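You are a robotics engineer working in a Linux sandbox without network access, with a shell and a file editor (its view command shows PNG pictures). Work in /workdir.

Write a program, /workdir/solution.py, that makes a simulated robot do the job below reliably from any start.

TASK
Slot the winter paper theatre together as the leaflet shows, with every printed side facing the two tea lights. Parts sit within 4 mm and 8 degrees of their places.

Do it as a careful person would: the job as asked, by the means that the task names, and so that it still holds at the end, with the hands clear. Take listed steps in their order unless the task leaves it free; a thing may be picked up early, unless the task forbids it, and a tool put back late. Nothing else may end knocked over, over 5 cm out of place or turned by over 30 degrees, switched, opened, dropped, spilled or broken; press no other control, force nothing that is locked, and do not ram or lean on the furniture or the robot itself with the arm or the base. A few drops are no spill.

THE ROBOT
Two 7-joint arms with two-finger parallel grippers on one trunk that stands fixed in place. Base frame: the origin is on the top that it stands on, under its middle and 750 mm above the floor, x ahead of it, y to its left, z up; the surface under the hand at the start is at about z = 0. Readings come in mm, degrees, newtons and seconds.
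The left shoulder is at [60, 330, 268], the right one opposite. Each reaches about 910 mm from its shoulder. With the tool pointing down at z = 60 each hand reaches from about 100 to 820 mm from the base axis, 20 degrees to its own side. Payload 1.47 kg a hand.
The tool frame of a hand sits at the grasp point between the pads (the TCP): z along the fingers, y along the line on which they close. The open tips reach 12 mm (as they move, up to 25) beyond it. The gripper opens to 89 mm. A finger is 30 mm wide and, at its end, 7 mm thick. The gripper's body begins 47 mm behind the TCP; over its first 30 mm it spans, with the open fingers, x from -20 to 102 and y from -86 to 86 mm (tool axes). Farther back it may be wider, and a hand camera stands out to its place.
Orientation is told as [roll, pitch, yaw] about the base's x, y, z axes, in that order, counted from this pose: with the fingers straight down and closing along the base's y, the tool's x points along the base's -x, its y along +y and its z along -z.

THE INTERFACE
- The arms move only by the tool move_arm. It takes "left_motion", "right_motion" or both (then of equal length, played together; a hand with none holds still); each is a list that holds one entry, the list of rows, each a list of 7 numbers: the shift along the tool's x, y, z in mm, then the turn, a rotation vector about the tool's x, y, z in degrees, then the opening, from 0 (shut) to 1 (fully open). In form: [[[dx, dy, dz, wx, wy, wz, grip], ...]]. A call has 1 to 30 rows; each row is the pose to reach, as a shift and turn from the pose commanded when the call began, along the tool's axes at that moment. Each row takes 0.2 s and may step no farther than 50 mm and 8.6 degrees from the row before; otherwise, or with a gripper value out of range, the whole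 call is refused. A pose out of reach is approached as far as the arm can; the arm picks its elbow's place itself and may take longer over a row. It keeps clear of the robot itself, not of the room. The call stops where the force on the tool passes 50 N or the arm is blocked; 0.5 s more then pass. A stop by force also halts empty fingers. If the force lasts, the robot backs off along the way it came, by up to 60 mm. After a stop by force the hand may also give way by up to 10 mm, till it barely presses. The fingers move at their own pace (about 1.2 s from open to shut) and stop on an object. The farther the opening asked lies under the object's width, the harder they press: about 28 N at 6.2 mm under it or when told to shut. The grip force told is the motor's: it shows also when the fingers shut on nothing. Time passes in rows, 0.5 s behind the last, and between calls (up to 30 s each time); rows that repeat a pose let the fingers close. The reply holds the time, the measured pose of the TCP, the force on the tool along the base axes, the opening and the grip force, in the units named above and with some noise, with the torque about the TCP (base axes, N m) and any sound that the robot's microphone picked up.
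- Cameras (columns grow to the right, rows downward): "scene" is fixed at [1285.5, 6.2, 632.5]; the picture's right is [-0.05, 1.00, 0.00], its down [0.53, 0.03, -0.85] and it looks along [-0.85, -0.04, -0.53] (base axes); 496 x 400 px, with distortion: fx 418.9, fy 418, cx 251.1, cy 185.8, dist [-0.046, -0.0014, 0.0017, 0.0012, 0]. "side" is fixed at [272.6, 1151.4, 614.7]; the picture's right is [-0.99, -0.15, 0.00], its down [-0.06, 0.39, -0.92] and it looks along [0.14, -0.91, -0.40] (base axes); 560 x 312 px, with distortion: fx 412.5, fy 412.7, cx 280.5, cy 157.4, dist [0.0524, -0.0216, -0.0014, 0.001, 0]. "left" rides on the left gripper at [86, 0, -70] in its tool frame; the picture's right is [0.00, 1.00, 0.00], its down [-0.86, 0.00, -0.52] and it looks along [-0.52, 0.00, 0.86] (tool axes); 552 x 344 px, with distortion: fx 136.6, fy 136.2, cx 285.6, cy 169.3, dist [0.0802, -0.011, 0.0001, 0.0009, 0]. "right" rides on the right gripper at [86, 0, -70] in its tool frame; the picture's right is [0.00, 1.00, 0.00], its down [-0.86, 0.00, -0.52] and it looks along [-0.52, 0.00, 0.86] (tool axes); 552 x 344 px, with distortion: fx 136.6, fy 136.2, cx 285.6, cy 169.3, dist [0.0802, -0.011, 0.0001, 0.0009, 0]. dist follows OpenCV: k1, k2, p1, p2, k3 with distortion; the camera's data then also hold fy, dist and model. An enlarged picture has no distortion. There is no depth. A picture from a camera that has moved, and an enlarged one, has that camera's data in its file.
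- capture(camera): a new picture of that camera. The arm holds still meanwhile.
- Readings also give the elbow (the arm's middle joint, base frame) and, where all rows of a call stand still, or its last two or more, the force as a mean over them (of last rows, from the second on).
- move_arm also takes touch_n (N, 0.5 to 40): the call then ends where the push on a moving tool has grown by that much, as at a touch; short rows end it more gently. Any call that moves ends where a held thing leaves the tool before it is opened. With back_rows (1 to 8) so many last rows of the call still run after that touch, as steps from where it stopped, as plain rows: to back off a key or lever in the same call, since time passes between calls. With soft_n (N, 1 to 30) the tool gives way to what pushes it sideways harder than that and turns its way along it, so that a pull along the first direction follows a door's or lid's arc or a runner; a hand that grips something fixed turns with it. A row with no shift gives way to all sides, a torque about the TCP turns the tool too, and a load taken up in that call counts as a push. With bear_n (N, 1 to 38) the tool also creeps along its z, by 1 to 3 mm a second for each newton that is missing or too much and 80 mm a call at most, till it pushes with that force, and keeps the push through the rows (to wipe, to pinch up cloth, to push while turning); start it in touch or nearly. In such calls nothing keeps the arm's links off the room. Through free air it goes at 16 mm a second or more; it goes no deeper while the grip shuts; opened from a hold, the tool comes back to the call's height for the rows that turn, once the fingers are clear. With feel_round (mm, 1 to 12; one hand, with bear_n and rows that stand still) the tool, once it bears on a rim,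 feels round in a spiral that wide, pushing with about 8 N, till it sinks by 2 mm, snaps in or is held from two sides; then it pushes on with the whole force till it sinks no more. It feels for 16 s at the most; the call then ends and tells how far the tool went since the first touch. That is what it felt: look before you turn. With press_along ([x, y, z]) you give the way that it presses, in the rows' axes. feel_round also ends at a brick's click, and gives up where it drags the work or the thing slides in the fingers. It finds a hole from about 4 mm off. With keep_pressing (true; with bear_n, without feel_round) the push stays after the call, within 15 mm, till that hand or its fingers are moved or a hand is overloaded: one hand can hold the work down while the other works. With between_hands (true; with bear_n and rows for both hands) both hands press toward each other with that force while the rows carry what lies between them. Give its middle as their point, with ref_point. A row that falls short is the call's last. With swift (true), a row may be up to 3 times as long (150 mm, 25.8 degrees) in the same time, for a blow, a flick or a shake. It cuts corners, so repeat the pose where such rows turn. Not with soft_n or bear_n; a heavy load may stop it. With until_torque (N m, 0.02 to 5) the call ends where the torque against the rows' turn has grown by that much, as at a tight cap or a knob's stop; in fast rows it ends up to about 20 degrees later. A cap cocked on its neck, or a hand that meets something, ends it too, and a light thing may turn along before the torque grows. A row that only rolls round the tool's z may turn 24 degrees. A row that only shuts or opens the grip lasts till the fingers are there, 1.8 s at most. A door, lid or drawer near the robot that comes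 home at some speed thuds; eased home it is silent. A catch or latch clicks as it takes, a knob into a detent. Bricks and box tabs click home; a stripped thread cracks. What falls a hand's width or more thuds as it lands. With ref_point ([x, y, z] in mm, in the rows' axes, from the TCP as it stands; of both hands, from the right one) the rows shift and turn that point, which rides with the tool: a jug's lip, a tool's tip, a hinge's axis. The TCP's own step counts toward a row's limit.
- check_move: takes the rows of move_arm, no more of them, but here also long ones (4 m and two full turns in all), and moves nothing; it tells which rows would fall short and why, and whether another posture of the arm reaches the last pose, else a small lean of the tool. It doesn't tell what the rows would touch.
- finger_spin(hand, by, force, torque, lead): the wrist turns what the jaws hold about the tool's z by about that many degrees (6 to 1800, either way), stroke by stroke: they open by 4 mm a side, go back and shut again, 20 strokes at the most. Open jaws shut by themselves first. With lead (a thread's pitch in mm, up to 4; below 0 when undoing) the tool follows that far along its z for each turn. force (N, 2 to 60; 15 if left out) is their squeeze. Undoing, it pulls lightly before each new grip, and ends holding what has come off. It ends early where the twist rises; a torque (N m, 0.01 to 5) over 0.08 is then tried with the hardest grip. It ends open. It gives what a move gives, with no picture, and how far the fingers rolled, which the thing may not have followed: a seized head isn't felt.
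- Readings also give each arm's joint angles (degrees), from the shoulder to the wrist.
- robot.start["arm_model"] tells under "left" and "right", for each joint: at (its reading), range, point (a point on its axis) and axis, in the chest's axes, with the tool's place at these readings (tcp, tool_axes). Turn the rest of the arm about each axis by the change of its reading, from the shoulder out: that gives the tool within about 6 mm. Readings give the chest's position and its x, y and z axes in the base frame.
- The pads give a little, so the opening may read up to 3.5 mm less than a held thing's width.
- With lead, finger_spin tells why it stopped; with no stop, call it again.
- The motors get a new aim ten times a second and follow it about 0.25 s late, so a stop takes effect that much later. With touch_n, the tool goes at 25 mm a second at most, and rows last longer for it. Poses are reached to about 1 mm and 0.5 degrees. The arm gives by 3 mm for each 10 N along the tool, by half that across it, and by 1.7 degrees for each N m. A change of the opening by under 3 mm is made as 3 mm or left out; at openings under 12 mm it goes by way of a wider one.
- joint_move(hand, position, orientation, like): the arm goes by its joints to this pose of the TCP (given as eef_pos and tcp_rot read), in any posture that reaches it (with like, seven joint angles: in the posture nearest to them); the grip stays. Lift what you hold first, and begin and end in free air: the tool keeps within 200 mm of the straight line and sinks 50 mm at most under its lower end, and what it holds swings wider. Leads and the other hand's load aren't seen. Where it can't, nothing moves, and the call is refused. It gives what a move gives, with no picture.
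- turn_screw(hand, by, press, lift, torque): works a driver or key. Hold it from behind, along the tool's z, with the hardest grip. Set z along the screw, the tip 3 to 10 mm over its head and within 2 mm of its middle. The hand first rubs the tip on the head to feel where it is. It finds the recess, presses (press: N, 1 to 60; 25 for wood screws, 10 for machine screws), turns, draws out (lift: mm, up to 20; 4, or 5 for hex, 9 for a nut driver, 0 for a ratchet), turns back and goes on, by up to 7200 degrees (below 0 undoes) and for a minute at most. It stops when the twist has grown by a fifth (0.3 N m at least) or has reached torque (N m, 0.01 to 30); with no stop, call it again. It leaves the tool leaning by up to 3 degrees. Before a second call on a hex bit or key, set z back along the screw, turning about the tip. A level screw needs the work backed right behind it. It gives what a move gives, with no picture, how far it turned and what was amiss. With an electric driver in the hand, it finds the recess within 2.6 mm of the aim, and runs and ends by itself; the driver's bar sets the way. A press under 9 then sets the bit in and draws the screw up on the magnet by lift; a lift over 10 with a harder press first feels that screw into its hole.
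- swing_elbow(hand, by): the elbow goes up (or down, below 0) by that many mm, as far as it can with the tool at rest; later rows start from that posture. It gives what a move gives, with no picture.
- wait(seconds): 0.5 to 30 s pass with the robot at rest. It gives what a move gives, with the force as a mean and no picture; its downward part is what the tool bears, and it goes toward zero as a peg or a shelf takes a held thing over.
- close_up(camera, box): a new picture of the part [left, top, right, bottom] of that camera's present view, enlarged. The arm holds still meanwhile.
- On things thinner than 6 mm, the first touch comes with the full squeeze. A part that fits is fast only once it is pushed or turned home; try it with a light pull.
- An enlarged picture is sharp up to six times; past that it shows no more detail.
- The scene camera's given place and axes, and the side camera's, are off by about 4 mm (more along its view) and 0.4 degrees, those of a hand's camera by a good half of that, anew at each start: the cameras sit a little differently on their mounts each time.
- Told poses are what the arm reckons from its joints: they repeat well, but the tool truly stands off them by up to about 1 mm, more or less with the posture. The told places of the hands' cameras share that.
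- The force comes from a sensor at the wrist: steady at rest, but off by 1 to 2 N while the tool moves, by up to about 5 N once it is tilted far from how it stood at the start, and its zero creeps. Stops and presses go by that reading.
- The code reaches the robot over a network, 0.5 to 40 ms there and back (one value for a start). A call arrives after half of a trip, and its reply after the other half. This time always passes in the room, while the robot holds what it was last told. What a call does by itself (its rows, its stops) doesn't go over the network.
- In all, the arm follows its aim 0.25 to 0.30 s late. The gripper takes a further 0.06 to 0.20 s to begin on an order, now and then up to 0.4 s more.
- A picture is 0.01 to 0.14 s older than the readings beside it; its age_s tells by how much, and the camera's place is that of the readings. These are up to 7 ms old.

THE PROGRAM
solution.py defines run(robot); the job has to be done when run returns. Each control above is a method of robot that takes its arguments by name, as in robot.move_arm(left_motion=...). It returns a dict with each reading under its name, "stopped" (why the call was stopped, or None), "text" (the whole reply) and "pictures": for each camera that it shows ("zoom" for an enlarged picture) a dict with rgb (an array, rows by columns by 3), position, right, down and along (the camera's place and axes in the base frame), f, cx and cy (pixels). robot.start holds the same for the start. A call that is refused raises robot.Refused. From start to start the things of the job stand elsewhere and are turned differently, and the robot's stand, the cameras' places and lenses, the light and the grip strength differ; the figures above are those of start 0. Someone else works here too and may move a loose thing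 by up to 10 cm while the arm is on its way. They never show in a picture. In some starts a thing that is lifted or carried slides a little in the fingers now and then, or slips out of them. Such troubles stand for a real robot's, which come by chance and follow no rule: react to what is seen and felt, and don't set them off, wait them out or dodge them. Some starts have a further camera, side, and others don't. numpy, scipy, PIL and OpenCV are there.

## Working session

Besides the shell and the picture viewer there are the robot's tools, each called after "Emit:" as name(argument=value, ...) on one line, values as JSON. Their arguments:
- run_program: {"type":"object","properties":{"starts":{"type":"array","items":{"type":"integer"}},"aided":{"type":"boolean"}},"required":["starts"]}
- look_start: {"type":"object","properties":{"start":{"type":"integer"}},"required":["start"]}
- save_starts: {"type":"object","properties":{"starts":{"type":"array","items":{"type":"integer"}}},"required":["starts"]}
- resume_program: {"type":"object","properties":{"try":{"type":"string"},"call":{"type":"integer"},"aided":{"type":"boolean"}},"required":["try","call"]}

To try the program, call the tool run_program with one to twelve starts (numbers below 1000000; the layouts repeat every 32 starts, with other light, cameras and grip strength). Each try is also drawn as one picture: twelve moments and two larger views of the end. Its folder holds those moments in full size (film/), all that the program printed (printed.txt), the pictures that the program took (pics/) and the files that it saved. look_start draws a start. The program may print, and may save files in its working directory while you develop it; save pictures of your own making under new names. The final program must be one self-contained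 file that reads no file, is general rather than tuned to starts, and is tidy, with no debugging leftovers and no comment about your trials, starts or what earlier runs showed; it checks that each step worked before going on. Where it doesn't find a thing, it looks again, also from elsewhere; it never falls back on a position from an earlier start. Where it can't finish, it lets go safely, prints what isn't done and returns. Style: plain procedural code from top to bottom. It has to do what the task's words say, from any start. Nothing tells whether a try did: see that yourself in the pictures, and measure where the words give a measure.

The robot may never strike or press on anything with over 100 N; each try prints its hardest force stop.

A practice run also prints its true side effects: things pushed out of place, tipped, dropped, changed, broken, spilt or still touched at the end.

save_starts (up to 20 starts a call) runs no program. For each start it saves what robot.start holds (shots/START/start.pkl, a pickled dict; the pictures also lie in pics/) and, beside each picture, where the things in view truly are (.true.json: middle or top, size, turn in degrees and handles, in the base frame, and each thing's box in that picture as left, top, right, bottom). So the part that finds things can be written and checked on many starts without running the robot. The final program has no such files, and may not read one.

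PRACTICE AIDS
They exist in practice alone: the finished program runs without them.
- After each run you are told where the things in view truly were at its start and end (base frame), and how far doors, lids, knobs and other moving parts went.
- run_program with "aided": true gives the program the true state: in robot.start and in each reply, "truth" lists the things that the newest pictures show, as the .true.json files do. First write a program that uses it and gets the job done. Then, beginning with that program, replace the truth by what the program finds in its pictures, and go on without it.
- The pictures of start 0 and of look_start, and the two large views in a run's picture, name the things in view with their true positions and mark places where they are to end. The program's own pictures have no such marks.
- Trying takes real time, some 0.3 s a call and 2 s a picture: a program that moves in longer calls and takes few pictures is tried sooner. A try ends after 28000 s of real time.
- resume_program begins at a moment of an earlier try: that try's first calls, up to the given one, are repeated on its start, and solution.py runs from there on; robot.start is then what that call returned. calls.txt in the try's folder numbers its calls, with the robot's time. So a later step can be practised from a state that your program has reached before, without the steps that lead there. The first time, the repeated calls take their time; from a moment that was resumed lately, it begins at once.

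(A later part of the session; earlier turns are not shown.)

```bash
cd /workdir && cat src/50_move.py src/60_plan.py
```

```text
# ---------------------------------------------------------------- what is known of the table, and moving over it

# Filled by run(): the robot and its last reading, the arms and cameras, the opening asked of each hand, the pose of
# each loose thing, and for each part what it stands on or which hand holds it, with its pose there. A part that lies
# about stands on itself, and one that has to be looked for is "nowhere".
state = {}


def call(control, **arguments):
    reply = getattr(state["robot"], control)(**arguments)
    if "left the tool" in str(reply.get("stopped")):
        reply = {**state["robot"].wait(seconds=0.5), "stopped": reply["stopped"]}
    if "left_eef_pos" in reply:
        state["reading"] = reply
    if any(support in HANDS and not holds(support) for support, _ in state["parts"].values()):
        raise Dropped
    return reply


def other(hand):
    return HANDS[hand == "left"]


def tool_pose(hand):
    roll, pitch, yaw = state["reading"][hand + "_tcp_rot"]
    return pose(*state["reading"][hand + "_eef_pos"], yaw, pitch, roll) @ DOWN


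def grip_width(hand):
    return state["reading"][hand + "_grip_width"]


def holds(hand):
    return grip_width(hand) > state["openings"][hand] + 1.3


def raised(frame, by):
    return pose(z=by) @ frame


def part_boxes(name, frame):
    if name in LIGHTS:
        return [box(frame @ pose(yaw=yaw), (-17.2, 17.2), (-7.5, 7.5), (0, 17)) for yaw in (0, 45, 90, 135)] + [
            box(frame, (-4, 4), (-4, 4), (17, 35))]
    whole = (-CARDS[name]["width"] / 2, CARDS[name]["width"] / 2, CARDS[name]["height"])
    return [box(frame, (left, right), (-1.5, 1.5), (0, top)) for left, right, top in BLOCKS.get(name, [whole])]


def part_pose(name):
    support, local = state["parts"][name]
    return (tool_pose(support) if support in HANDS else state["poses"][support]) @ local


def middle_of(name):
    return at(part_pose(name), [0, 0, PARTS[name]["height"] / 2])


def set_loose(name, frame):
    state["poses"][name], state["parts"][name] = frame, (name, np.eye(4))


def note_lost(name):
    state["parts"][name] = ("nowhere", part_pose(name))


def fixed_boxes():
    """The leaflet and the pole between the arms."""
    return [box(state["poses"]["leaflet"] @ LEAFLET_LEAN, (-212, 212), (-2, 3), (0, 300)),
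            box(np.eye(4), (-45, 45), (-45, 45), (0, 700))]


def standing_boxes(without=None):
    """The parts that stand on the table, in a rack or on the stage."""
    return [each for name, (support, _) in state["parts"].items() if name != without and support not in HANDS
            for each in part_boxes(name, part_pose(name))]


def grounds():
    """The table, the stage, and the racks' plates, trays and trays' rims: each as its colour and its box."""
    poses = state["poses"]
    found = [("table", box(np.eye(4), (-999, 1999), (-1999, 1999), (-99, 0))),
             ("stage", box(poses["stage"], (-95, 95), (-100, 100), (0, 18)))]
    for rack, (x, y, half_x, half_y) in TRAYS.items():
        tray = poses[rack] @ pose(x, y)
        found.append(("tray", box(tray, (-half_x, half_x), (-half_y, half_y), (0, 5))))
        for side in (-1, 1):
            found.append(("tray", box(tray, (side * half_x, side * (half_x - 4)), (-half_y, half_y), (0, 11))))
            found.append(("tray", box(tray, (-half_x, half_x), (side * half_y, side * (half_y - 4)), (0, 11))))
        found += [("wood", box(poses[rack] @ pose(x, y), (-half_x, half_x), (-half_y, half_y), (0, 13)))
                  for x, y, half_x, half_y in PLATES[rack]]
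    return found


def low_boxes():
    return [each for _, each in grounds()]


def ground_under(point):
    """The height of the table, tray, plate or stage under the point."""
    boxes = low_boxes()
    return max(top_of(each) for each in boxes if not distances_to([each], np.r_[point[:2], top_of(each) - 1])[0])


def held_boxes(hand, tool):
    return [each for name, (support, local) in state["parts"].items() if support == hand
            for each in part_boxes(name, tool @ local)]


def comfort(hand, tools, width, rise=0, own=(), name=None):
    """For each tool pose, the least clearance on the way straight down to it from `rise` higher; below 0 where it
    is out of reach or touches something. Only the fingers may be close to the boxes `own` of the part in hand."""
    arm, heights = state["arms"][hand], np.linspace(0, rise, 3 if rise else 1)
    joints, room = solve_joints(arm, [raised(tool, height) for tool in tools for height in heights])
    scores = np.minimum(2 * room, arm_gaps(arm, joints, fixed_boxes())).reshape(len(tools), -1).min(1)
    fixed, loose, widths = fixed_boxes(), standing_boxes(name) + low_boxes(), np.broadcast_to(width, len(tools))
    for i in np.flatnonzero(scores > -5):
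        scores[i] = min(scores[i], 2 * arm_gaps(arm, joints[i * len(heights)][None], loose)[0])
        for height in heights:
            boxes = hand_boxes(raised(tools[i], height), widths[i])
            finger_gap = box_gap(boxes[4:], loose)
            scores[i] = min(scores[i], box_gap(boxes, fixed) - 5, 4 * box_gap(boxes[:4], loose + list(own)),
                            99 if finger_gap > 0.8 else finger_gap - 10)
    return scores


def route_clearance(hand, route):
    """The least clearance of arm, hand and load while the joints go straight from posture to posture."""
    arm = state["arms"][hand]
    joints = np.concatenate([np.linspace(start, end, 2 + int(np.abs(end - start).max() / 5))
                             for start, end in zip(route[:-1], route[1:])])
    resting = tool_pose(other(hand))
    boxes = (fixed_boxes() + standing_boxes() + low_boxes() + hand_boxes(resting, grip_width(other(hand)))
             + held_boxes(other(hand), resting))
    return min(arm_gaps(arm, joints, boxes).min(),
               *(box_gap(hand_boxes(tool, grip_width(hand)) + held_boxes(hand, tool), boxes)
                 for tool in forward(arm, joints)[0]))


def joint_move(hand, joints, tool):
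    call("joint_move", hand=hand, position=tool[:3, 3].tolist(), like=joints.tolist(),
         orientation=Rotation.from_matrix((tool @ DOWN)[:3, :3]).as_euler("xyz", degrees=True).tolist())


def travel(hand, target):
    """Takes the hand through free air to the target, as high as it takes to keep clear; tells if it got there."""
    arm = state["arms"][hand]
    goal = solve_joints(arm, [target])[0][0]
    for _ in range(3):
        start = np.array(state["reading"][hand + "_joint angles"], float)
        wanted = min(20, route_clearance(hand, [start, start]) - 3, route_clearance(hand, [goal, goal]) - 3)
        routes = [[start, goal]] if abs(goal[0] - start[0]) < 50 else []
        for over in np.outer((0, 8, 16, 28, 42), (0, -1, 0, 0, 0, 1, 0)):
            routes.append([start, (start + goal) / 2 + over, goal])
            routes.append([start, start + over, (start + goal) / 2 + over, goal + over, goal])
        for route in routes:
            if route_clearance(hand, route) < wanted:
                continue
            try:
                for joints in route[1:-1]:
                    joint_move(hand, joints, forward(arm, joints[None])[0][0])
                joint_move(hand, goal, target)
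            except state["robot"].Refused as refusal:
                print("   refused", refusal)  # debug
                if np.abs(state["reading"][hand + "_joint angles"] - start).max() < 2:
                    continue
            break
        call("wait", seconds=0.8)
        if norm(untwist(inv(tool_pose(hand)) @ target)) < 6:
            return True
    return False


def grip_of(hand):
    """The opening asked of the hand, from 0 to 1."""
    return float(np.clip((state["openings"][hand] + 1.6) / 92.8, 0, 1)) if state["openings"][hand] else 0.0


def glide(hand, target, step=25, **options):
    """Moves the tool straight to the target, `step` mm a row; tells why it stopped short, if it did."""
    while True:
        way = untwist(inv(tool_pose(hand)) @ target)
        count = int(np.ceil(max(norm(way[:3]) / step, norm(way[3:]) / 5, 1)))
        rows = [[*(way * min(i / count, 1)).tolist(), grip_of(hand)] for i in range(1, min(count + 1, 29) + 1)]
        stopped = call("move_arm", **{hand + "_motion": [rows]}, **options)["stopped"]
        if stopped or count <= 29:
            return stopped


def set_grip(hand, width, back=0):
    """Opens or shuts the fingers to that width, while the tool draws back by so much."""
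    state["openings"][hand] = width
    call("move_arm", **{hand + "_motion": [[[0, 0, -float(back), 0, 0, 0, grip_of(hand)]] * 3]})


def lift(hand, by):
    """Raises the tool, slowly at first."""
    top = raised(tool_pose(hand), by)
    glide(hand, raised(tool_pose(hand), min(by, 16)), 4)
    glide(hand, top)


def park(hand):
    side = np.sign(state["arms"][hand]["point"][0, 1])
    target = pose(330, 540 * side, 390, 180) @ DOWN
    return norm(tool_pose(hand)[:3, 3] - target[:3, 3]) < 20 or travel(hand, target)


def bring(hand, target):
    """Gets the other hand out of the way, then this one to the target."""
    return park(other(hand)) and travel(hand, target)


# ---------------------------------------------------------------- choosing how to hold a part

def finger_pose(x, height, yaw, tilt, width, slide=0):
    """The tool's pose in a part's frame, with the lowest corner of the finger tips at that height."""
    corner = 15.5 * abs(np.sin(np.radians(tilt)))
    return pose(x, 0, height + corner, yaw) @ pose(slide, pitch=tilt) @ pose(z=tip_reach(width)) @ DOWN


def lean_of(grasp):
    """The angle by which the tool leans from the part's upright."""
    return np.degrees(np.arccos(np.clip(-grasp[2, 2], -1, 1)))


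def usual_grasps(name):
    """The ways to hold a part that stands, as the tool's poses in the part's frame, and a cost for each. The sleigh
    and the tea lights belong so close to the curtain that the hand leans away from it, with the jaws along it."""
    grip = PARTS[name]["grip"]
    if name in LIGHTS:
        ways = [(finger_pose(0, grip, 90, tilt, 37, slide), abs(tilt + 20) / 5)
                for tilt, slide in ((-15, -6), (-20, -4), (-28, 0), (-36, 3), (-45, 5))]
    elif name == "sleigh":
        along_its_ends = pose(2.3, 0, 25, pitch=-13.2) @ pose(z=-25)
        ways = [(along_its_ends @ finger_pose(0, grip, 90, tilt, 39, slide), abs(tilt + 20) / 3 + 9 - slide)
                for tilt, slide in ((-16, 5), (-20, 6), (-20, 9), (-24, 9), (-29, 9), (-35, 9))]
    else:
        ways = [(finger_pose(x, grip, yaw, tilt, 3), abs(tilt) / 3 + abs(x) / 8)
                for yaw in ([0] if name in COMBS else [0, 180]) for x in (span(50, 25) if name in PANELS else [0])
                for tilt in (span(14, 7) if name in COMBS else span(40 if x else 30, 10)) if x * tilt >= 0]
    return np.array([grasp for grasp, _ in ways]), np.array([cost for _, cost in ways])


@cache
def face_grasps(name):
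    """The ways to take a card by its faces from any side, and a cost for each that grows as the hold gets poorer."""
    ways, heights = [], np.arange(100, -100, -1)
    for angle, x in grid([-15, 15, *range(-150, 210, 30)], span(75, 15)):
        frame = pose(z=CARDS[name]["height"] / 2, pitch=angle) @ pose(x)
        covered = (depth_inside(name, at(frame, grid(span(15, 1), [0], heights))) > 0).reshape(31, -1).sum(0)
        first = (covered > 0).argmax()
        for depth in (10, 15, 22, 32):
            area = covered[:first + depth].sum()
            ways += [(frame @ finger_pose(0, heights[first] - depth, yaw, 0, 3), abs(x) / 12 + max(0, 350 - area) / 40)
                     for yaw in (0, 180) if area > 80]
    return np.array([grasp for grasp, _ in ways]), np.array([cost for _, cost in ways])


def turns_of(name):
    """The turns that leave the part looking the same."""
    return [pose(yaw=turn) for turn in range(0, 360, 20 if name in LIGHTS else 180 if name in COMBS else 360)]


def rise_over(support, frame):
    """How far a part at `frame` must rise to pass over what stands on that support."""
    tops = [top_of(each) for name, (stands_on, _) in state["parts"].items() if stands_on == support
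            for each in part_boxes(name, part_pose(name))]
    return max(70, max(tops, default=0) + 30 - frame[2, 3])


def rooms_at(name, place, hands, grasps, taking=False):
    """For each hand, grasp and turn of the part, the clearance on the way straight down to it at that place."""
    frame, opening = state["poses"][place[0]] @ place[1], PARTS[name]["jaws"][0 if taking else 2]
    tools = [frame @ turn @ grasp for grasp in grasps for turn in turns_of(name)]
    return np.reshape([comfort(hand, tools, opening, rise_over(place[0], frame), part_boxes(name, frame), name)
                       for hand in hands], (len(hands), len(grasps), -1))


def resting_places(name):
    """The free places in the racks where the part can be set down to be taken up otherwise."""
    free = [card for each, card in CARDS.items() if each == name or state["parts"][each][0] == "stage"]
    if name in LIGHTS:
        return [(card["rack"], raised(card["in_rack"], 8)) for card in free]
    return [(card["rack"], card["in_rack"] @ pose(yaw=turn)) for card in free for turn in (0, 180)
            if card["foot"] >= CARDS[name]["foot"]]


def merits(taking, placing, costs):
    """For each hand and grasp, how well it suits both ends of a carry; 0 or less where it does not."""
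    room = np.minimum(taking.max(2), placing.max(2))
    merit = np.where(room > 0, (np.minimum(room, 28) + np.minimum(room, 80) / 100) * (1 - costs / 28), room)
    return np.where(costs < 22, merit, -99)


def best_carry(name, hands, grasps, costs, taking, to_stage=True):
    """Where to carry the part next, and the merit of each hand and grasp for that. It is the part's place on the
    stage or, where no one grasp serves both for `taking` it and for placing it, a resting place."""
    goal, (usual, usual_costs) = ("stage", PARTS[name]["on_stage"]), usual_grasps(name)
    best = goal, merits(taking, rooms_at(name, goal, hands, grasps), costs) - 99 * (not to_stage)
    if best[1].max() < 7 and merits(taking, taking, costs).max() > 0:
        placing = rooms_at(name, goal, HANDS, usual)
        for rest in resting_places(name):
            legs = merits(taking, rooms_at(name, rest, hands, grasps), costs) / 2
            if legs.max() > max(best[1].max(), 0) and best[1].max() < 10:
                legs = np.minimum(legs, merits(rooms_at(name, rest, HANDS, usual, True), placing, usual_costs).max() / 2)
                best = (rest, legs) if legs.max() > max(best[1].max(), 0) else best
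    return best


def plan(name):
    """How to take up a part that stands: the merit, the hand, and the grasp with the part turned to suit it."""
    grasps, costs = usual_grasps(name)
    taking = rooms_at(name, state["parts"][name], HANDS, grasps, True)
    _, table = best_carry(name, HANDS, grasps, costs, taking)
    hand, grasp = np.unravel_index(table.argmax(), table.shape)
    return table.max(), HANDS[hand], grasps[grasp], turns_of(name)[taking[hand, grasp].argmax()]
```

```bash
cd /workdir && cat src/55_see.py
```

```text
# ---------------------------------------------------------------- looking

def whole_view(camera, tool=None):
    """What the camera takes in as it stands now, or with its hand at `tool`, without a new picture."""
    view = state["cameras"][camera]
    if camera in HANDS:
        return {**view, "pose": (tool_pose(camera) if tool is None else tool) @ view["pose"]}
    return view


def look(camera, points):
    """A picture of that camera, enlarged to what holds the points."""
    whole = whole_view(camera)
    size = np.array(whole["rgb"].shape[1::-1])
    pixels = np.clip(np.c_[project(whole, points)], 0, size)
    half = np.clip(np.ptp(pixels, axis=0) / 2 + 3, size[0] / 12, size / 2)
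    middle = np.clip((pixels.min(0) + pixels.max(0)) / 2, half, size - half)
    corners = np.r_[middle - half, middle + half].astype(int).tolist()
    view = as_view(call("close_up", camera=camera, box=corners)["pictures"]["zoom"])
    view["pose"] = view["pose"] @ state["corrections"].get(camera, np.eye(4))
    return view


def around(frame, reach):
    return at(frame, ring(reach, 15, 16))


def shown(view, points, tools, without=None):
    """Which of the points the view shows, past the parts and the hands at these tool poses."""
    blockers = fixed_boxes() + standing_boxes(without)
    for hand, tool in tools.items():
        boxes = hand_boxes(tool, grip_width(hand))
        blockers += boxes[:3] + boxes[4:] + held_boxes(hand, tool)
    return in_view(view, points) & ~hidden(view["pose"][:3, 3], points, blockers)


def visible(view, frame, edges, without=None):
    return edges[shown(view, at(frame, edges[:, 0]), {hand: tool_pose(hand) for hand in HANDS}, without)]


def outlooks(hands, points, height, turns=range(-150, 180, 30), aside=(0, 0)):
    """Hands and tool poses from which to look down on the points, the fullest and most comfortable views first."""
    middle, found = points.mean(0)[:2] + aside, []
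    for hand in hands:
        bearing = np.degrees(np.arctan2(*(middle - state["arms"][hand]["point"][0, :2])[::-1]))
        options = [(pose(*middle, height + up, bearing) @ pose(-back, yaw=180 + turn) @ DOWN @ pose(-50), back + up)
                   for back in (0, 60, 120, 200, 280) for up in (0, 70) for turn in turns]
        for (tool, cost), room in zip(options, comfort(hand, [tool for tool, _ in options], 30)):
            if room > 15:
                share = shown(whole_view(hand, tool), points, {hand: tool}).mean()
                found.append((cost + 4 * max(0, 40 - room) - 500 * share, hand, tool))
    return [(hand, tool) for _, hand, tool in sorted(found, key=lambda option: option[0])]


def views_from_above(points, height=360):
    """Yields views of the points from up to three places, by a hand that holds something or else by either."""
    hands = [support for support, _ in state["parts"].values() if support in HANDS] or HANDS
    for hand, tool in outlooks(hands, points, height)[:21:7]:
        if bring(hand, tool):
            yield look(hand, points)


def views_from_all_sides(spot, reach, turn=0):
    """Yields views of what lies within `reach` of the spot: from three sides by the hands, then by the scene camera."""
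    points = around(pose(*spot[:2]), reach)
    for aside in at(pose(yaw=turn), ring(170, 0, 3))[:, :2]:
        yield from islice((look(hand, np.r_[points, points + [0, 0, 130]])
                           for hand, tool in outlooks(HANDS, points, 330, aside=aside)[:9:3] if bring(hand, tool)), 1)
    for hand in HANDS:
        park(hand)
    yield look("scene", np.r_[points, points + [0, 0, 130]])


def views_from_afar():
    """Yields whole views of the table from the fixed cameras, then from the hands' cameras."""
    for camera in sorted(state["cameras"], key=lambda name: (name in HANDS, name)):
        yield as_view(call("capture", camera=camera)["pictures"][camera])


# ---------------------------------------------------------------- the stage, the racks and the leaflet

def rim_edges(view, thing):
    """The edges round the stage, or round a rack's plates, that the view should show."""
    frame = state["poses"][thing]
    eye = at(inv(frame), view["pose"][:3, 3])
    if thing == "stage":
        return visible(view, frame, plate_edges(eye, 0, 0, 18, 0, 95.2, 100.3, WARMER / 10))
    return visible(view, frame, np.concatenate([plate_edges(eye, x, y, 13, 5, half_x, half_y, -WARMER / 20)
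                                                for x, y, half_x, half_y in PLATES[thing]]))


def thing_edges(view, thing):
    """A thing's rim, and on the stage the empty slots too."""
    slots = [rectangle(*card["on_stage"][:2, 3], 17, card["foot"] / 2 + 0.15, 1.75, BRIGHTER / 25)
             for name, card in CARDS.items()
             if thing == "stage" and card["on_stage"][2, 3] < 18 and state["parts"][name][0] != "stage"]
    return np.concatenate([rim_edges(view, thing)] + [visible(view, state["poses"][thing], slot) for slot in slots])


def measure(view, thing, reach):
    """Refines the pose of the stage or a rack from a hand's view; tells if the view bore it out."""
    poses = state["poses"]
    before = poses[thing]
    for each_reach in (reach, 2):
        edges = thing_edges(view, thing)
        if len(edges) >= 30:
            poses[thing], _ = search_edges(view, poses[thing], edges, each_reach, each_reach / 3)
    edges, rim = thing_edges(view, thing), rim_edges(view, thing)
    if len(rim) >= 30:
        poses[thing] = fit_edges(view, poses[thing], edges, (9, 9, 0.6, 1e-3, 1e-3, 5), 0)
        support = min(borne_out(view, poses[thing], rim), borne_out(view, poses[thing], edges))
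        print("   measure", thing, untwist(inv(before) @ poses[thing])[[0, 1, 2, 5]].round(2), "z", poses[thing][2, 3].round(2), round(support, 2), len(rim), len(edges))  # debug
        draw(view, poses[thing], edges)  # debug
        if support >= 0.5:
            return True
    poses[thing] = before
    return False


def guess(view, thing, near=pose(400), reach=720, step=16):
    """A thing's pose as its colours suggest it, and how well they fit."""
    marks = MARKS[thing] + [NIGHT_SKY_MARK] * (thing == "panel rack" == state["parts"]["night sky"][0])
    taken = [state["poses"]["figure rack"]] if thing == "panel rack" else []
    return find_by_colour(view, marks, near, reach, taken, step=step)


def recognise(view, thing, reach):
    """Finds the stage or a rack anew within `reach` of where it was, by its colours and then by its edges."""
    poses = state["poses"]
    before = poses[thing]
    rough, score = guess(view, thing, before, reach, 12)
    print("   recognise", thing, untwist(inv(before) @ rough)[[0, 1, 5]].round(), round(score, 2))  # debug
    options = []
    for turn in range(0, 360, 90 if thing == "stage" else 360):
        poses[thing] = rough @ pose(yaw=turn)
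        edges = thing_edges(view, thing)
        options += [search_edges(view, poses[thing], edges, 14, 5)] if len(edges) >= 30 else []
    if options:
        poses[thing] = max(options, key=lambda option: option[1])[0]
        if measure(view, thing, 3):
            return True
    poses[thing] = before
    return False


def search(thing, reach):
    """Looks for the stage or a rack from above, first where it was, then where the other cameras suggest."""
    if any(recognise(view, thing, reach) for view in views_from_above(around(state["poses"][thing], 130 + reach))):
        return True
    for far_view in views_from_afar():
        state["poses"][thing], _ = guess(far_view, thing)
        if any(recognise(view, thing, 72) for view in views_from_above(around(state["poses"][thing], 200))):
            return True
    return False


def swivel_elbows():
    """Has an arm that stands close to the leaflet turn its shoulder's housing away from it."""
    top_edge = at(state["poses"]["leaflet"] @ LEAFLET_LEAN, grid(span(210, 30), [0], [297]))
    for arm in state["arms"].values():
        arm["swivel"] = 35 if norm(top_edge[:, :2] - arm["point"][0, :2], axis=1).min() < 190 else 0


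def measure_leaflet():
    """Refines the leaflet's pose by its outline, since the arms pass close to it; tells if that showed."""
    poses = state["poses"]
    corners = at(LEAFLET_LEAN, [(-210, 0, 0), (210, 0, 0), (210, 0, 297), (-210, 0, 297), (-210, 0, 0)])
    edges = outline(corners, -BRIGHTER / 6, 6, -LEAFLET_LEAN[:3, 1])
    for view in views_from_above(at(poses["leaflet"] @ LEAFLET_LEAN, grid(span(240, 120), [-30], [-20, 150, 310])), 400):
        frame, score = guess(view, "leaflet", poses["leaflet"], 56, 8)
        frame, edge_share = search_edges(view, frame, edges[in_view(view, at(frame, edges[:, 0]))], 21, 5, 3.5)
        keep("leaflet", view); draw(view, frame, edges)  # debug
        print("leaflet", frame[:2, 3].round(), round(yaw_of(frame)), round(score, 2), round(edge_share, 2))  # debug
        if score > 0.45 and edge_share > 0.4:
            poses["leaflet"] = frame
            return True
    return False


def calibrate(hand):
    """Finds how the camera truly sits on the hand, from views of the stage with the wrist turned."""
    spots = [spot @ pose(50) for _, spot in outlooks([hand], around(state["poses"]["stage"], 50), 220, [0])]
    rounds = ([spot @ pose(yaw=turn) for turn in span(150, 75)] + [spot @ pose(-40, 50, -20, 150)] for spot in spots)
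    sightings = []
    for tool in next((tools for tools in rounds if comfort(hand, tools, 30).min() >= 15), []):
        if bring(hand, tool):
            view = look(hand, around(state["poses"]["stage"], 145))
            if measure(view, "stage", 12):
                stage, edges = state["poses"]["stage"], thing_edges(view, "stage")
                offsets, seen = edge_offsets(view, stage, edges, 1.2)
                rays = at(inv(view["pose"]) @ stage, edges[:, 0] + offsets[:, None] * edges[:, 1])
                sightings.append((view["pose"], rays[seen], edges[seen]))
    if len(sightings) < 3:
        return
    stage, correction = state["poses"]["stage"], np.eye(4)
    for _ in range(4):
        slopes, offsets = [], []
        for camera, rays, edges in sightings:
            view = {"pose": camera @ correction}
            eye, seen_at = at(inv(stage), view["pose"][:3, 3]), at(inv(stage) @ view["pose"], rays)
            on_stage = eye + (seen_at - eye) * ((edges[:, 0, 2] - eye[2]) / (seen_at[:, 2] - eye[2]))[:, None]
            offsets.append(((on_stage - edges[:, 0]) * edges[:, 1]).sum(1))
            slopes.append(np.c_[offset_slopes(view, stage, edges, stage),
                                -offset_slopes(view, stage, edges, view["pose"])])
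        expected = np.r_[0, 0, -stage[2, 3], 0, 0, 0, -untwist(correction)]
        change = solve_robustly(np.concatenate(slopes), np.concatenate(offsets), expected,
                                [99, 99, 0.1, 1e-3, 1e-3, 99, 2, 2, 4, 0.3, 0.3, 0.3], 0.5)
        stage, correction = stage @ twist(change[:6]), correction @ twist(change[6:])
    print("calibrated", hand, untwist(correction).round(2), np.array([np.median(np.abs(o)) for o in offsets]))  # debug
    state["poses"]["stage"], state["corrections"][hand] = stage, correction


def calibrate_scene():
    """Finds where the scene camera truly is, from how it shows the stage and the racks."""
    for hand in HANDS:
        park(hand)
    known = {thing: state["poses"][thing] for thing in ("stage", *PLATES)}
    views = {thing: look("scene", around(frame, 180)) for thing, frame in known.items()}
    correction = np.eye(4)
    for reach in (24, 12, 3):
        seen, true = [], []
        for thing, view in views.items():
            if measure({**view, "pose": view["pose"] @ correction}, thing, reach):
                seen += [*at(inv(view["pose"] @ correction) @ state["poses"][thing], ring(90, 15, 4))]
                true += [*at(inv(view["pose"]) @ known[thing], ring(90, 15, 4))]
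            state["poses"][thing] = known[thing]

        def misses(six):
            expected = at(inv(twist(six)), true)
            across = np.cross(expected, seen) / norm(seen, axis=1, keepdims=True)
            return np.r_[across.ravel(), six / [10, 10, 30, 1, 1, 1]]

        if seen:
            correction = twist(least_squares(misses, np.zeros(6)).x)
            print("scene", untwist(correction).round(2), len(seen), np.abs(misses(untwist(correction))[:-6]).max().round(2))  # debug
    state["corrections"]["scene"] = correction


# ---------------------------------------------------------------- the tea lights

def light_height(frame):
    """The height of what a tea light there stands on."""
    wells = np.array([state["poses"]["stage"] @ light["on_stage"] for light in LIGHTS.values()])
    return 12 if norm((wells - frame)[:, :2, 3], axis=1).min() < 4 else ground_under(frame[:3, 3])


def spot_light(view, name, middle, reach):
    """Looks for a tea light other than the one already known, and notes where it stands; tells if it shows."""
    others = [part_pose(each) for each in LIGHTS if each != name and state["parts"][each][0] != "nowhere"]
    frame, score = find_by_colour(view, MARKS["tea light"], pose(*middle[:2, 3], 3), reach, others, 30, 3, [0])
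    print("   light", name, frame[:3, 3].round(), round(score, 2))  # debug
    if score > 0.4:
        set_loose(name, pose(*frame[:2, 3], light_height(frame)))
    return score > 0.4


def search_light(name):
    """Looks for a tea light round where it was last, then round the trays and the stage."""
    for middle in [part_pose(name)] + [state["poses"][thing] for thing in ("figure rack", "stage", "panel rack")]:
        middle = pose(*middle[:2, 3])
        if any(spot_light(view, name, middle, 330) for view in views_from_above(around(middle, 260))):
            return True
    return False


def measure_light(view, name):
    """Refines the pose of a tea light that stands loose, by the rim of its top; tells if the view bore it out."""
    frame, rim = state["poses"][name], ring(18.3, 18, 48)
    edges = visible(view, frame, outline(np.r_[rim, rim[:1]], -np.array([0.4, 1, -0.4]) / 8), name)
    if len(edges) < 20:
        return False
    frame, _ = search_edges(view, frame, edges, 10, 0)
    frame = fit_edges(view, frame, edges, (9, 9, 0.3, 1e-3, 1e-3, 1e-3), light_height(frame))
    print("   measure", name, (frame - state["poses"][name])[:3, 3].round(2), round(borne_out(view, frame, edges), 2), len(edges))  # debug
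    draw(view, frame, edges); keep("l_" + name, view)  # debug
    if borne_out(view, frame, edges) < 0.4:
        return False
    state["poses"][name] = frame
    return True


def survey():
    """Finds the leaflet, the stage, the racks and the tea lights, and sets the hands' cameras right."""
    for hand in HANDS:
        glide(hand, raised(tool_pose(hand), 400 - tool_pose(hand)[2, 3]))
        set_grip(hand, 20)
    for view in views_from_afar():
        for thing in ("leaflet", "stage", "figure rack", "panel rack"):
            state["poses"][thing], score = guess(view, thing)
            print(thing, state["poses"][thing][:2, 3].round(), round(yaw_of(state["poses"][thing])), round(score, 2))  # debug
        swivel_elbows()
        if measure_leaflet():
            break
    else:
        raise Unfinished("the leaflet cannot be found")
    for thing in ("panel rack", "figure rack", "stage"):
        if not search(thing, 72):
            raise Unfinished(f"the {thing} cannot be found")
    for hand in HANDS:
        calibrate(hand)
    calibrate_scene()
    for name in LIGHTS:
        state["parts"][name] = ("nowhere", state["poses"]["figure rack"] @ pose(15, -30))
        search_light(name)
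```

```bash
cd /workdir && cat src/62_handle.py src/65_stage.py src/66_job.py
```

```text
# ---------------------------------------------------------------- taking a part and setting it down

def still_there(hand, thing, reach):
    """Measures the thing afresh from where the hand is; tells if it is within `reach` of where it was."""
    if thing in LIGHTS:
        return measure_light(look(hand, around(state["poses"][thing], 36)), thing)
    middle = state["poses"][thing] @ pose(40 * (thing == "panel rack"))
    return measure(look(hand, around(middle, 150)), thing, reach)


def approach(hand, support, local, rise, near):
    """Brings the tool to `near` above its pose `local` on the support, by way of `rise` above it. Where the support
    does not show as it was, the hand goes up again and looks for it. Tells if the tool is there."""
    def target(height):
        return raised(state["poses"][support] @ local, height)

    for found_again in (False, True):
        before = state["poses"][support]
        if not bring(hand, target(rise)):
            raise Unfinished(f"the way to the {support} is not clear")
        if still_there(hand, support, 8) or found_again:
            stopped = glide(hand, target(near + 10), 5, touch_n=6)
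            if not stopped and (still_there(hand, support, 6) or found_again):
                glide(hand, target(near), 2.5, touch_n=4)
                return True
            lift(hand, (target(rise) - tool_pose(hand))[2, 3])
            if stopped:
                return False
        if not (search_light(support) if support in LIGHTS else search(support, 120)):
            raise Unfinished(f"the {support} cannot be found")
        if norm((state["poses"][support] - before)[:2, 3]) > 5:
            return False
    return False


def note_held(name, hand, grasp):
    """Notes the part as held in that grasp, but for how far the tool stands off it along the pads."""
    miss = untwist(inv(tool_pose(hand)) @ part_pose(name) @ grasp)
    state["parts"][name] = (hand, twist(miss @ ALONG_PADS) @ inv(grasp))


def take(name):
    """Takes the part up from where it stands. One that is not there has to be looked for."""
    merit, hand, grasp, turn = plan(name)
    print(name, hand, "merit", round(merit), "grasp", untwist(grasp @ DOWN).round())  # debug
    if merit <= -3:
        raise Unfinished(f"no hand reaches both the {name} and its place")
    part, (support, local) = PARTS[name], state["parts"][name]
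    state["parts"][name] = support, local @ turn
    rise = rise_over(support, part_pose(name))
    set_grip(hand, part["jaws"][0])
    if approach(hand, support, local @ turn @ grasp, rise, part["height"] - part["grip"] + 4):
        if not glide(hand, part_pose(name) @ grasp, 4, touch_n=6):
            set_grip(hand, part["jaws"][1])
            print("   gripped", untwist(inv(part_pose(name) @ grasp) @ tool_pose(hand)).round(1), grip_width(hand), state["reading"][hand + "_finger_force"])  # debug
            if holds(hand):
                note_held(name, hand, grasp)
            else:
                set_grip(hand, part["jaws"][0])
        if state["parts"][name][0] != hand:
            note_lost(name)
        lift(hand, rise)
        tell(hand, name, "lifted")  # debug
    elif name in CARDS:
        note_lost(name)


def rub(hand, seat, support, shifts):
    """Bears lightly on the held part while it passes level through these shifts (x, y) from its seat."""
    tool = tool_pose(hand)
    corners = np.r_[[tool[:2, 3]], seat[:2, 3] + shifts @ state["poses"][support][:2, :2].T]
    steps = np.linspace(0, 4 / 3, 25)[1:] * len(shifts)
    path = [np.interp(steps, range(len(corners)), each) for each in corners.T]
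    rows = [[*spot, 0, 0, 0, grip_of(hand)] for spot in at(inv(tool), np.c_[(*path, 0 * steps + tool[2, 3])]).tolist()]
    call("move_arm", **{hand + "_motion": [rows]}, bear_n=4, press_along=(-tool[2, :3]).tolist())


def lower(hand, seat, support, on_top):
    """Lowers the held part to its seat; how far short of it it stays. Where it catches, the hand rubs it round in
    small loops. A part that goes on top is swayed instead, which tips the panels in the play of their slots till the
    notches meet."""
    def short():
        return (tool_pose(hand) - seat)[2, 3]

    centre, sways = [(0, 0)], [[(0, 5)], [(0, -5)]] * 2
    loops = [np.r_[ring(radius, 0, 8)[[*range(8), 0], :2], centre] for radius in (1.5, 3)]
    if glide(hand, raised(seat, -1.5), 1, touch_n=3.5) and short() > 1.5:
        rub(hand, seat, support, centre)
        print("   bore", round(short(), 1))  # debug
    for shifts in sways + loops + sways if on_top else loops:
        if short() > (5 if on_top else 3):
            rub(hand, seat, support, shifts)
            print("   swayed", round(short(), 1))  # debug
    if on_top and norm((tool_pose(hand) - seat)[:2, 3]) > 2.5:
        rub(hand, seat, support, centre)
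    print("   lowered", untwist(inv(seat) @ tool_pose(hand)).round(1), "short", round(short(), 1), state["reading"][hand + "_wrist_force"])  # debug
    return short()


def put(name, support, local, allowed):
    """Sets the held part into that place, and lets go if it sinks to within `allowed` of its seat; tells if so."""
    hand, held = state["parts"][name]
    rise = rise_over(support, state["poses"][support] @ local)
    local = local @ turns_of(name)[rooms_at(name, (support, local), [hand], [inv(held)]).argmax()]
    if not approach(hand, support, local @ inv(held), rise, PARTS[name]["sink"] + 5):
        return False
    tell(hand, name, "near")  # debug
    seated = lower(hand, state["poses"][support] @ local @ inv(held), support, local[2, 3] > 100) < allowed
    if seated:
        state["parts"][name] = (support, local)
        set_grip(hand, grip_width(hand) + 11)
    tell(hand, name, "placed" if seated else "stuck")  # debug
    lift(hand, rise)
    if seated and not in_place(hand, name):
        print("   NOT IN PLACE", name)  # debug
        note_lost(name)
    return seated


def in_place(hand, name):
    """Whether the part shows where it has been put, leaning as it may, to the hand's camera or the scene's."""
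    if name in LIGHTS:
        state["poses"][name] = part_pose(name)
        return still_there(hand, name, 0) and norm((state["poses"][name] - part_pose(name))[:2, 3]) < 3
    frames = np.array([part_pose(name) @ pose(0, y, roll=roll) for y, roll in grid(span(4, 2), span(3, 1.5))])
    return any(match([sighting(look(camera, surroundings(name)), name)], frames, card_edges(name, 2.5, 150), 2.5).max() > 0.1
               for camera in (hand, "scene"))


# ---------------------------------------------------------------- making room round the stage

def ease_of(names, stage):
    """How well a hand could set each of these parts on a stage at that pose, once the earlier parts stand on it."""
    known, eases = (state["poses"]["stage"], dict(state["parts"])), []
    state["poses"]["stage"] = stage
    for name, part in PARTS.items():
        if name in names:
            grasps, costs = usual_grasps(name)
            placing = rooms_at(name, ("stage", part["on_stage"]), HANDS, grasps)
            eases.append(merits(placing, placing, costs).max())
        state["parts"][name] = ("stage", part["on_stage"])
    state["poses"]["stage"], state["parts"] = known
    return np.array(eases)


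def better_places():
    """Places close by for the stage, the best first, if some part is hard to set on it where it stands."""
    stage, waiting = state["poses"]["stage"], [name for name in PARTS if state["parts"][name][0] != "stage"]
    eases = ease_of(waiting, stage)
    print("   ease", eases.round())  # debug
    if eases.min() > 12:
        return []
    tight = [name for name, ease in zip(waiting, eases) if ease < 25]
    walls = fixed_boxes() + low_boxes()[2:] + [each for name in waiting for each in part_boxes(name, part_pose(name))]
    options = []
    for way in np.r_[ring(36, 0, 8), [[0, 0, 0]]]:
        for turn in span(22, 11):
            gaps = [box_gap([box(stage @ pose(*way * share, turn * share), (-95, 95), (-100, 100), (0, 18))], walls)
                    for share in (0, 0.5, 1)]
            if min(gaps[1:]) >= min(gaps[0], 8):
                place = stage @ pose(*way, turn)
                options.append((min(ease_of(tight, place).min(), 20) - norm(way) / 20 - abs(turn) / 10, place))
    print("   places", [(round(e), *untwist(inv(stage) @ p)[[0, 1, 5]].round()) for e, p in sorted(options, key=lambda option: -option[0])[:4]], len(options))  # debug
    return [place for ease, place in sorted(options, key=lambda option: -option[0]) if ease > eases.min() + 2]


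def shift_stage():
    """Slides the stage to a better place, if it needs one, by the wall between a well and its edge."""
    grasps = np.array([pose(x, y, 0, yaw + flip) @ finger_pose(0, 13.5, 0, 0, 26) for flip in (0, 180)
                       for x, y, yaw in ((-81, -70, 90), (81, -70, 90), (-62, -87.5, 0), (62, -87.5, 0))])
    for place in better_places():
        rooms = np.array([np.minimum(*(comfort(hand, raised(frame @ grasps, 6), 33, 80)
                                       for frame in (state["poses"]["stage"], place))) for hand in HANDS])
        if rooms.max() > 5:
            break
    else:
        return
    hand, grasp = HANDS[rooms.max(1).argmax()], grasps[rooms.max(0).argmax()]
    print("   shift stage", hand, untwist(grasp @ DOWN).round(), rooms.max().round(), untwist(inv(state["poses"]["stage"]) @ place).round())  # debug
    set_grip(hand, 33)
    if approach(hand, "stage", grasp, 90, 14):
        if not glide(hand, state["poses"]["stage"] @ grasp, 1, touch_n=3):
            set_grip(hand, 0)
            print("   gripped", grip_width(hand))  # debug
            if holds(hand):
                glide(hand, place @ grasp, 1.5, touch_n=12)
                slid = tool_pose(hand) @ inv(grasp)
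                state["poses"]["stage"] = state["judged"] = pose(*slid[:2, 3], 0, yaw_of(slid))
            set_grip(hand, 30)
        lift(hand, 90)
        if not search("stage", 48):
            raise Unfinished("the stage cannot be found")


def make_room():
    """Judges the stage's place at first, and again whenever it has been found somewhere else."""
    for _ in range(3):
        if norm((state["poses"]["stage"] - state["judged"])[:2, 3]) > 20:
            state["judged"] = state["poses"]["stage"]
            shift_stage()


# ---------------------------------------------------------------- the job

def deliver(name, tried):
    """Puts the held part in its place, or else where it can be taken up anew, or else into the other hand. After
    each miss it looks how the card lies in the fingers."""
    for to_stage, allowed in ((True, 3), (True, 4.5), (True, 4.5), (False, 4.5), (False, 4.5)):
        hand, held = state["parts"][name]
        place, merit = best_carry(name, [hand], [inv(held)], np.array([lean_of(inv(held)) / 3]),
                                  np.full((1, 1, 1), 99), to_stage)
        print("   deliver", name, hand, place[0], place[1][:2, 3], merit.round())  # debug
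        if merit.max() <= -3:
            break
        if put(name, *place, 12 if name in LIGHTS and place[0] != "stage" else allowed):
            return
        if name in CARDS:
            inspect(name)
    if name in LIGHTS:
        raise Unfinished(f"the {name} cannot be set down")
    hand_over(name, tried)


def draw_back():
    """Takes the hands out from between things, along their fingers."""
    for hand in sorted(HANDS, key=lambda each: -state["openings"][each]):
        if tool_pose(hand)[2, 3] < 340:
            glide(hand, tool_pose(hand) @ pose(z=-70), 8)


def install(name):
    """Brings the part to its place on the stage, from wherever it is or gets to."""
    tried = []
    for _ in range(30):
        support = state["parts"][name][0]
        try:
            if support == "stage":
                return
            if support in HANDS:
                deliver(name, tried)
            elif support != "nowhere":
                take(name)
            elif name in CARDS:
                sightings = search_card(name)
                if state["parts"][name][0] == name:
                    pick_up(name, sightings, tried)
            elif not search_light(name):
                raise Unfinished(f"the {name} cannot be found")
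        except Dropped:
            print(f"Slipped out of the fingers: the {name}.")
            note_lost(name)
            draw_back()
    raise Unfinished(f"the {name} does not go into its place")


def let_go():
    """Sets down what a hand still holds, on the bare end of the figures' tray if it can get there."""
    for name, (hand, _) in list(state["parts"].items()):
        if hand in HANDS:
            try:
                spot = at(state["poses"]["figure rack"], [20, -150, tool_pose(hand)[2, 3]])
                target = pose(*(spot - tool_pose(hand)[:3, 3])) @ tool_pose(hand)
                if comfort(hand, [target], grip_width(hand))[0] > 10:
                    bring(hand, target)
                glide(hand, raised(tool_pose(hand), -tool_pose(hand)[2, 3]), 4, touch_n=3)
            except Dropped:
                pass
            note_lost(name)
            set_grip(hand, grip_width(hand) + 11)
            lift(hand, 150)


def begin(robot):
    start = robot.start
    state.update(robot=robot, reading=start, poses={"nowhere": pose(z=-999)}, corrections={},
                 judged=np.eye(4), openings=dict.fromkeys(HANDS, 89),
                 parts={**{name: (card["rack"], card["in_rack"]) for name, card in CARDS.items()},
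                        **dict.fromkeys(LIGHTS, ("nowhere", np.eye(4)))},
                 cameras={name: as_view(picture) for name, picture in start["pictures"].items()},
                 arms={hand: {"chest": np.array(start["chest position"], float), "swivel": 0,
                              **{key: np.array(value, float) for key, value in start["arm_model"][hand].items()}}
                       for hand in HANDS})
    for hand in HANDS:
        state["cameras"][hand]["pose"] = inv(tool_pose(hand)) @ state["cameras"][hand]["pose"]


def run(robot):
    begin(robot)
    try:
        survey()
        for name in PARTS:
            make_room()
            checkpoint(name)  # debug
            soft_install(name)  # debug
            continue  # debug
            install(name)
        print("The theatre is put together.")
    except (Unfinished, robot.Refused) as reason:
        left = [name for name, (support, _) in state["parts"].items() if support != "stage"]
        print(f"Stopped: {reason}. Not in place: {', '.join(left)}.")
        let_go()
    for hand in HANDS:
        park(hand)
    finale()  # debug
```

```bash
cd /workdir && cat src/57_loose.py
```

```text
# ---------------------------------------------------------------- finding a card that lies or hangs anyhow

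SURE = 0.2  # the least support at which a card counts as seen


@cache
def depth_map(name):
    """How deep each point of the card's plane lies inside its outline, in steps of 0.25 mm from (-110, -35)."""
    mask = np.zeros((720, 880), np.uint8)
    cv2.fillPoly(mask, [np.int32((corners + [110, 35]) * 32) for corners in SHAPES[name]], 1, shift=3)
    return (cv2.distanceTransform(mask, cv2.DIST_L2, 5) - cv2.distanceTransform(1 - mask, cv2.DIST_L2, 5)) / 4


def depth_inside(name, points):
    """How deep the points, in the card's frame, lie inside its outline; below 0 outside it."""
    columns, rows = np.moveaxis(np.clip(np.rint((points[..., ::2] + [110, 35]) * 4), 0, [879, 719]).astype(int), -1, 0)
    return depth_map(name)[rows, columns]


def card_edges(name, width, count):
    """Samples of the card's outline that have `width` mm of free space beside them: each with its point, its
    direction, and a point up to that far inside."""
    edges = np.concatenate([outline(np.insert(np.r_[corners, corners[:1]], 1, 0, 1), BRIGHTER, 1, (0, -1, 0))
                            for corners in SHAPES[name]])
    edges = edges[depth_inside(name, edges[:, 0] + width * edges[:, 1]) < -0.6 * width]
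    edges = edges[np.linspace(0, len(edges) - 1, count).astype(int)]
    inward = edges[:, None, 0] - np.linspace(0.2, 1, 5)[:, None] * width * edges[:, None, 1]
    return np.float32([edges[:, 0], edges[:, 2], inward[range(count), depth_inside(name, inward).argmax(1)]])


def scenery(without):
    """All that is known to be there: each thing's name, a box round it, and for a card its pose."""
    leaflet, pole = fixed_boxes()
    found = [(name, each, None) for name, each in grounds() + [("paper", leaflet), ("robot", pole)]]
    for hand in HANDS:
        boxes = hand_boxes(tool_pose(hand), grip_width(hand))
        found += [("robot", each, None) for each in boxes[:3] + boxes[4:]]
    for name in sorted(state["parts"].keys() - {without}):
        frame = part_pose(name)
        found += [(name, each, frame if name in CARDS else None) for each in part_boxes(name, frame)]
    return found


def render(view, things):
    """For each pixel, how far along the view the nearest of the things is, and its number."""
    height, width = view["rgb"].shape[:2]
    rows, columns = np.mgrid[0.5:height:2, 0.5:width:2]
    rays = np.dstack([columns - view["cx"], rows - view["cy"], np.full(rows.shape, view["f"])]) / view["f"]
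    rays, eye = rays @ view["pose"][:3, :3].T, view["pose"][:3, 3]
    distances, numbers = np.full(rows.shape, 3000.0), np.full(rows.shape, -1)
    for number, (name, each, frame) in enumerate(things):
        start, ways = (eye - each[:3, 3]) @ each[:3, :3], np.moveaxis(rays @ each[:3, :3], 2, 0) + 1e-9
        middles, halves = -start[:, None, None] / ways, each[3, :3, None, None] / np.abs(ways)
        enter, leave = (middles - halves).max(0), (middles + halves).min(0)
        hit = (enter < leave) & (enter > 0) & (enter < distances)
        if frame is not None:
            passing = eye + np.linspace(enter[hit], leave[hit], 7)[..., None] * rays[hit]
            hit[hit] = (depth_inside(name, at(inv(frame), passing)) > 0).any(0)
        distances[hit], numbers[hit] = enter[hit], number
    return [each.repeat(2, 0).repeat(2, 1)[:height, :width] for each in (distances, numbers)]


def likelihood(tones, name):
    """How likely the thing of that name is to show in these tones."""
    total = 0.02
    for *mean, colour, brightness in PAINTS[name]:
        spreads = np.float32([colour, colour, brightness])
        squares = (((tones - np.float32(mean)) / spreads) ** 2).sum(-1)
        total = total + (1 + squares / 6) ** -4.5 / (15 * spreads.prod() * len(PAINTS[name]))
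    return total


def sighting(view, name):
    """The view with a map of two layers: how much each pixel looks like that card rather than like what should be
    there otherwise, and how far away that is."""
    things = scenery(name)
    distances, numbers = render(view, things)
    names, tones = np.array([thing[0] for thing in things] + ["paper"])[numbers], tones_of(view)
    whites = [(tones - PAINTS[ground][0][:3])[::5, ::5][names[::5, ::5] == ground]
              for ground in ("table", "tray", "stage", "wood", "paper")]
    tones -= commonest(np.concatenate(whites + [tones[-1, :1]]))
    expected = 0.2 + sum(cv2.GaussianBlur(np.float32(names == each), (0, 0), 1.5) * likelihood(tones, each)
                         for each in np.unique(names))
    card = likelihood(tones, name)
    return {**view, "green": tones[..., 2].copy(), "map": np.float32(np.dstack([card / (card + expected), distances]))}


def held_sighting(view, name, margin):
    """The same for a held card, before any background: how much each pixel looks like what shows where the card
    should be, rather than like what shows more than `margin` mm from there."""
    frame, tones = part_pose(name), tones_of(view)
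    distances, _ = render(view, scenery(name))
    inside = render(view, [(name, each, frame) for each in part_boxes(name, frame)])[0] < distances
    pixels = margin * view["f"] / at(inv(view["pose"]), middle_of(name))[2]
    outside = cv2.distanceTransform(np.uint8(~inside), cv2.DIST_L2, 5) > pixels
    cells = np.ravel_multi_index(np.int32((tones + [1.2, 1.2, 0]) * [50, 50, 10]).transpose(2, 0, 1), (120, 120, 60), "clip")
    card, rest = (gaussian_filter(np.bincount(cells[mask], minlength=864000).reshape(120, 120, 60) / (mask.sum() + 1), 1.2)
                  .ravel()[cells] for mask in (inside, outside))
    return {**view, "green": tones[..., 2].copy(), "map": np.float32(np.dstack([card / (card + rest + 1e-6), distances]))}


def blurred(sightings, spot, width):
    """The sightings with their likeness blurred over about `width` mm at the spot."""
    found = []
    for each in sightings:
        sigma = max(0.3, width * each["f"] / at(inv(each["pose"]), spot)[2])
        found.append({**each, "map": np.dstack([cv2.GaussianBlur(each["map"][..., 0], (0, 0), sigma), each["map"][..., 1]])})
    return found


def likeness(view, points):
    """How much the points look like the card, and whether they lie in front of all that is known."""
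    values, distances = np.moveaxis(sample(view, view["map"], points), -1, 0)
    return values, points @ np.float32(view["pose"][:3, 2]) < distances + view["pose"][:3, 3] @ view["pose"][:3, 2] + 2


def facing(view, frames):
    """The cosine at which the view sees the fronts of cards at these poses; below 0 for their backs."""
    ways = frames[:, :3, 3] + 20 * frames[:, :3, 2] - view["pose"][:3, 3]
    return (ways * frames[:, :3, 1]).sum(1) / norm(ways, axis=1)


def match(sightings, frames, edges, width):
    """For each pose of the card, how much more its inside looks like it than what lies just past its silhouette."""
    turns, shifts = np.float32(frames[:, :3, :3]), np.float32(frames[:, None, :3, 3])
    points, alongs, inside = edges
    total = 0
    for view in sightings:
        rays = points - (np.float32(view["pose"][:3, 3]) - shifts) @ turns
        outward = np.cross(rays, alongs) * np.sign(rays[..., 1:2]) / norm(rays, axis=2, keepdims=True)
        lengths = norm(outward, axis=2, keepdims=True)
        outside = points + outward * (width / lengths)
        outside[..., 1] += 1.5 * np.sign(outward[..., 1])
        inner, open_to_view = likeness(view, inside @ turns.swapaxes(1, 2) + shifts)
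        outer, _ = likeness(view, outside @ turns.swapaxes(1, 2) + shifts)
        total += (lengths[..., 0] * open_to_view * (inner * (1.3 - outer) - 0.3 - 0.3 * outer)).mean(1)
    return total / len(sightings)


def print_match(sightings, name, frames):
    """For each pose of the card, how well its print shows where it should; below 0 where it is missing."""
    if name not in PRINTS:
        return np.zeros(len(frames))
    spots, sign, step = PRINTS[name]
    points = np.array([at(frame, np.insert(np.r_[spots, spots + step, spots - step], 1, -1.5, 1)) for frame in frames])
    total = 0
    for view in sightings:
        spot, one, other = np.split(sign * sample(view, view["green"], points), 3, 1)
        shows = np.clip((spot - np.maximum(one, other)) / 0.12, 0, 1)
        open_to_view = likeness(view, points)[1][:, :len(spots)]
        total += np.maximum(facing(view, frames), 0) * (open_to_view * (shows - 0.4)).mean(1)
    return total / len(sightings)


def climb(sightings, name, frames, sizes, keep, free=np.eye(6)):
    """Lets each pose of the card creep toward a better match, in steps of these sizes; the best `keep` of them with
    their scores. The matrix `free` keeps of each step what may change."""
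    random, radius = np.random.default_rng(0), CARDS[name]["width"] / 3 + CARDS[name]["height"] / 3
    spot = at(frames[0], [0, 0, CARDS[name]["height"] / 2])
    for size in sizes:
        width = 0.6 + 0.6 * size
        edges = card_edges(name, width, 60 if size > 1.5 else 150)
        count = 3000 // len(frames) + 5
        steps = random.normal(size=(len(frames) * count, 6)) * random.uniform(0.2, 1, (len(frames) * count, 1)) * size @ free
        steps[::count] = 0
        moves = np.tile(np.eye(4), (len(steps), 1, 1))
        moves[:, :3, :3] = Rotation.from_rotvec(steps[:, 3:] / radius).as_matrix()
        pivots = random.choice(edges[2], len(steps))
        moves[:, :3, 3] = steps[:, :3] * 0.6 + pivots - (moves[:, :3, :3] @ pivots[..., None])[..., 0]
        tried = frames.repeat(count, 0) @ moves
        scores = match(blurred(sightings, spot, 0.3 * size), tried, edges, width).reshape(len(frames), count)
        frames, scores = tried.reshape(-1, count, 4, 4)[range(len(frames)), scores.argmax(1)], scores.max(1)
    order = np.argsort(-scores)[:keep]
    return frames[order], scores[order]


def flipped(name, frames):
    """These poses of the card, and the same turned over in each of three ways."""
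    middle = pose(z=CARDS[name]["height"] / 2)
    return np.concatenate([frames @ middle @ turn @ inv(middle)
                           for turn in (np.eye(4), pose(yaw=180), pose(pitch=180), pose(roll=180))])


def first_guesses(sightings, name, spot, reach):
    """Poses of the card, mostly lying or standing, that pass through places which look like it in all views."""
    random, count = np.random.default_rng(0), 9000
    places = grid(span(reach, 5), span(reach, 5), np.arange(2, 150, 5)).reshape(-1, 30, 3) + [*spot[:2], 0]
    seen, total = 0, 0
    for sharp, wide in zip(blurred(sightings, spot, 2.5), blurred(sightings, spot, 30)):
        values, open_to_view = likeness(sharp, np.float32(places))
        seen += open_to_view
        total += open_to_view * np.log(np.maximum(values - 0.7 * likeness(wide, np.float32(places))[0], 0.02) / 0.1)
    weights = (np.exp(total) * (seen >= 2)).ravel() ** 0.5
    anchors = random.choice(places.reshape(-1, 3), count, p=weights / weights.sum())
    angles = random.uniform(-180, 180, (count, 3))
    angles[::3, 1] = random.choice([-90, 90], count // 3) + random.normal(0, 8, count // 3)
    angles[1::3, 1] = random.choice([-90, 90], count // 3) + random.normal(0, 30, count // 3)
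    angles[2::6, 0] = 0
    frames = np.tile(np.eye(4), (count, 1, 1))
    frames[:, :3, :3] = Rotation.from_euler("yxz", angles, degrees=True).as_matrix()
    frames[:, :3, 3] = anchors - (frames[:, :3, :3] @ random.choice(card_edges(name, 8, 60)[2], count)[..., None])[..., 0]
    scores = match(blurred(sightings, spot, 3), frames, card_edges(name, 9, 40), 9)
    return frames[np.argsort(-scores)[:400]]


def support_for(sightings, name, frame):
    """How well the sightings bear out the card at that pose: near 0 or below where they do not."""
    return match(sightings, frame[None], card_edges(name, 2.5, 150), 2.5)[0]


def find_card(sightings, name, spot, reach, likely):
    """The pose that fits the card best: within `reach` of the spot, or near one of the likely poses."""
    frames, _ = climb(sightings, name, first_guesses(sightings, name, spot, reach), (12, 9, 9), 100)
    frames, _ = climb(sightings, name, frames, (9, 6, 6, 4), 16)
    frames, _ = climb(sightings, name, flipped(name, frames), (6, 4, 4, 2.5, 2.5), 8)
    return refit(sightings, name, np.r_[flipped(name, frames), likely], 2.5)


def refit(sightings, name, frames, size, free=np.eye(6)):
    """The pose that fits the card best within some `size` mm of one of the frames."""
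    frames, _ = climb(sightings, name, np.array(frames), np.geomspace(size, 1, 6), 10, free)
    frames, scores = climb(sightings, name, frames, (1, 0.7, 0.5, 0.3), 10, free)
    return frames[(scores + 0.3 * print_match(sightings, name, frames)).argmax()]


def surroundings(name):
    """Points round the card, for a picture that shows all of it."""
    half, height = CARDS[name]["width"] / 2 + 30, CARDS[name]["height"]
    return at(part_pose(name), grid([-half, half], [-30, 30], [-30, height + 30]))
```

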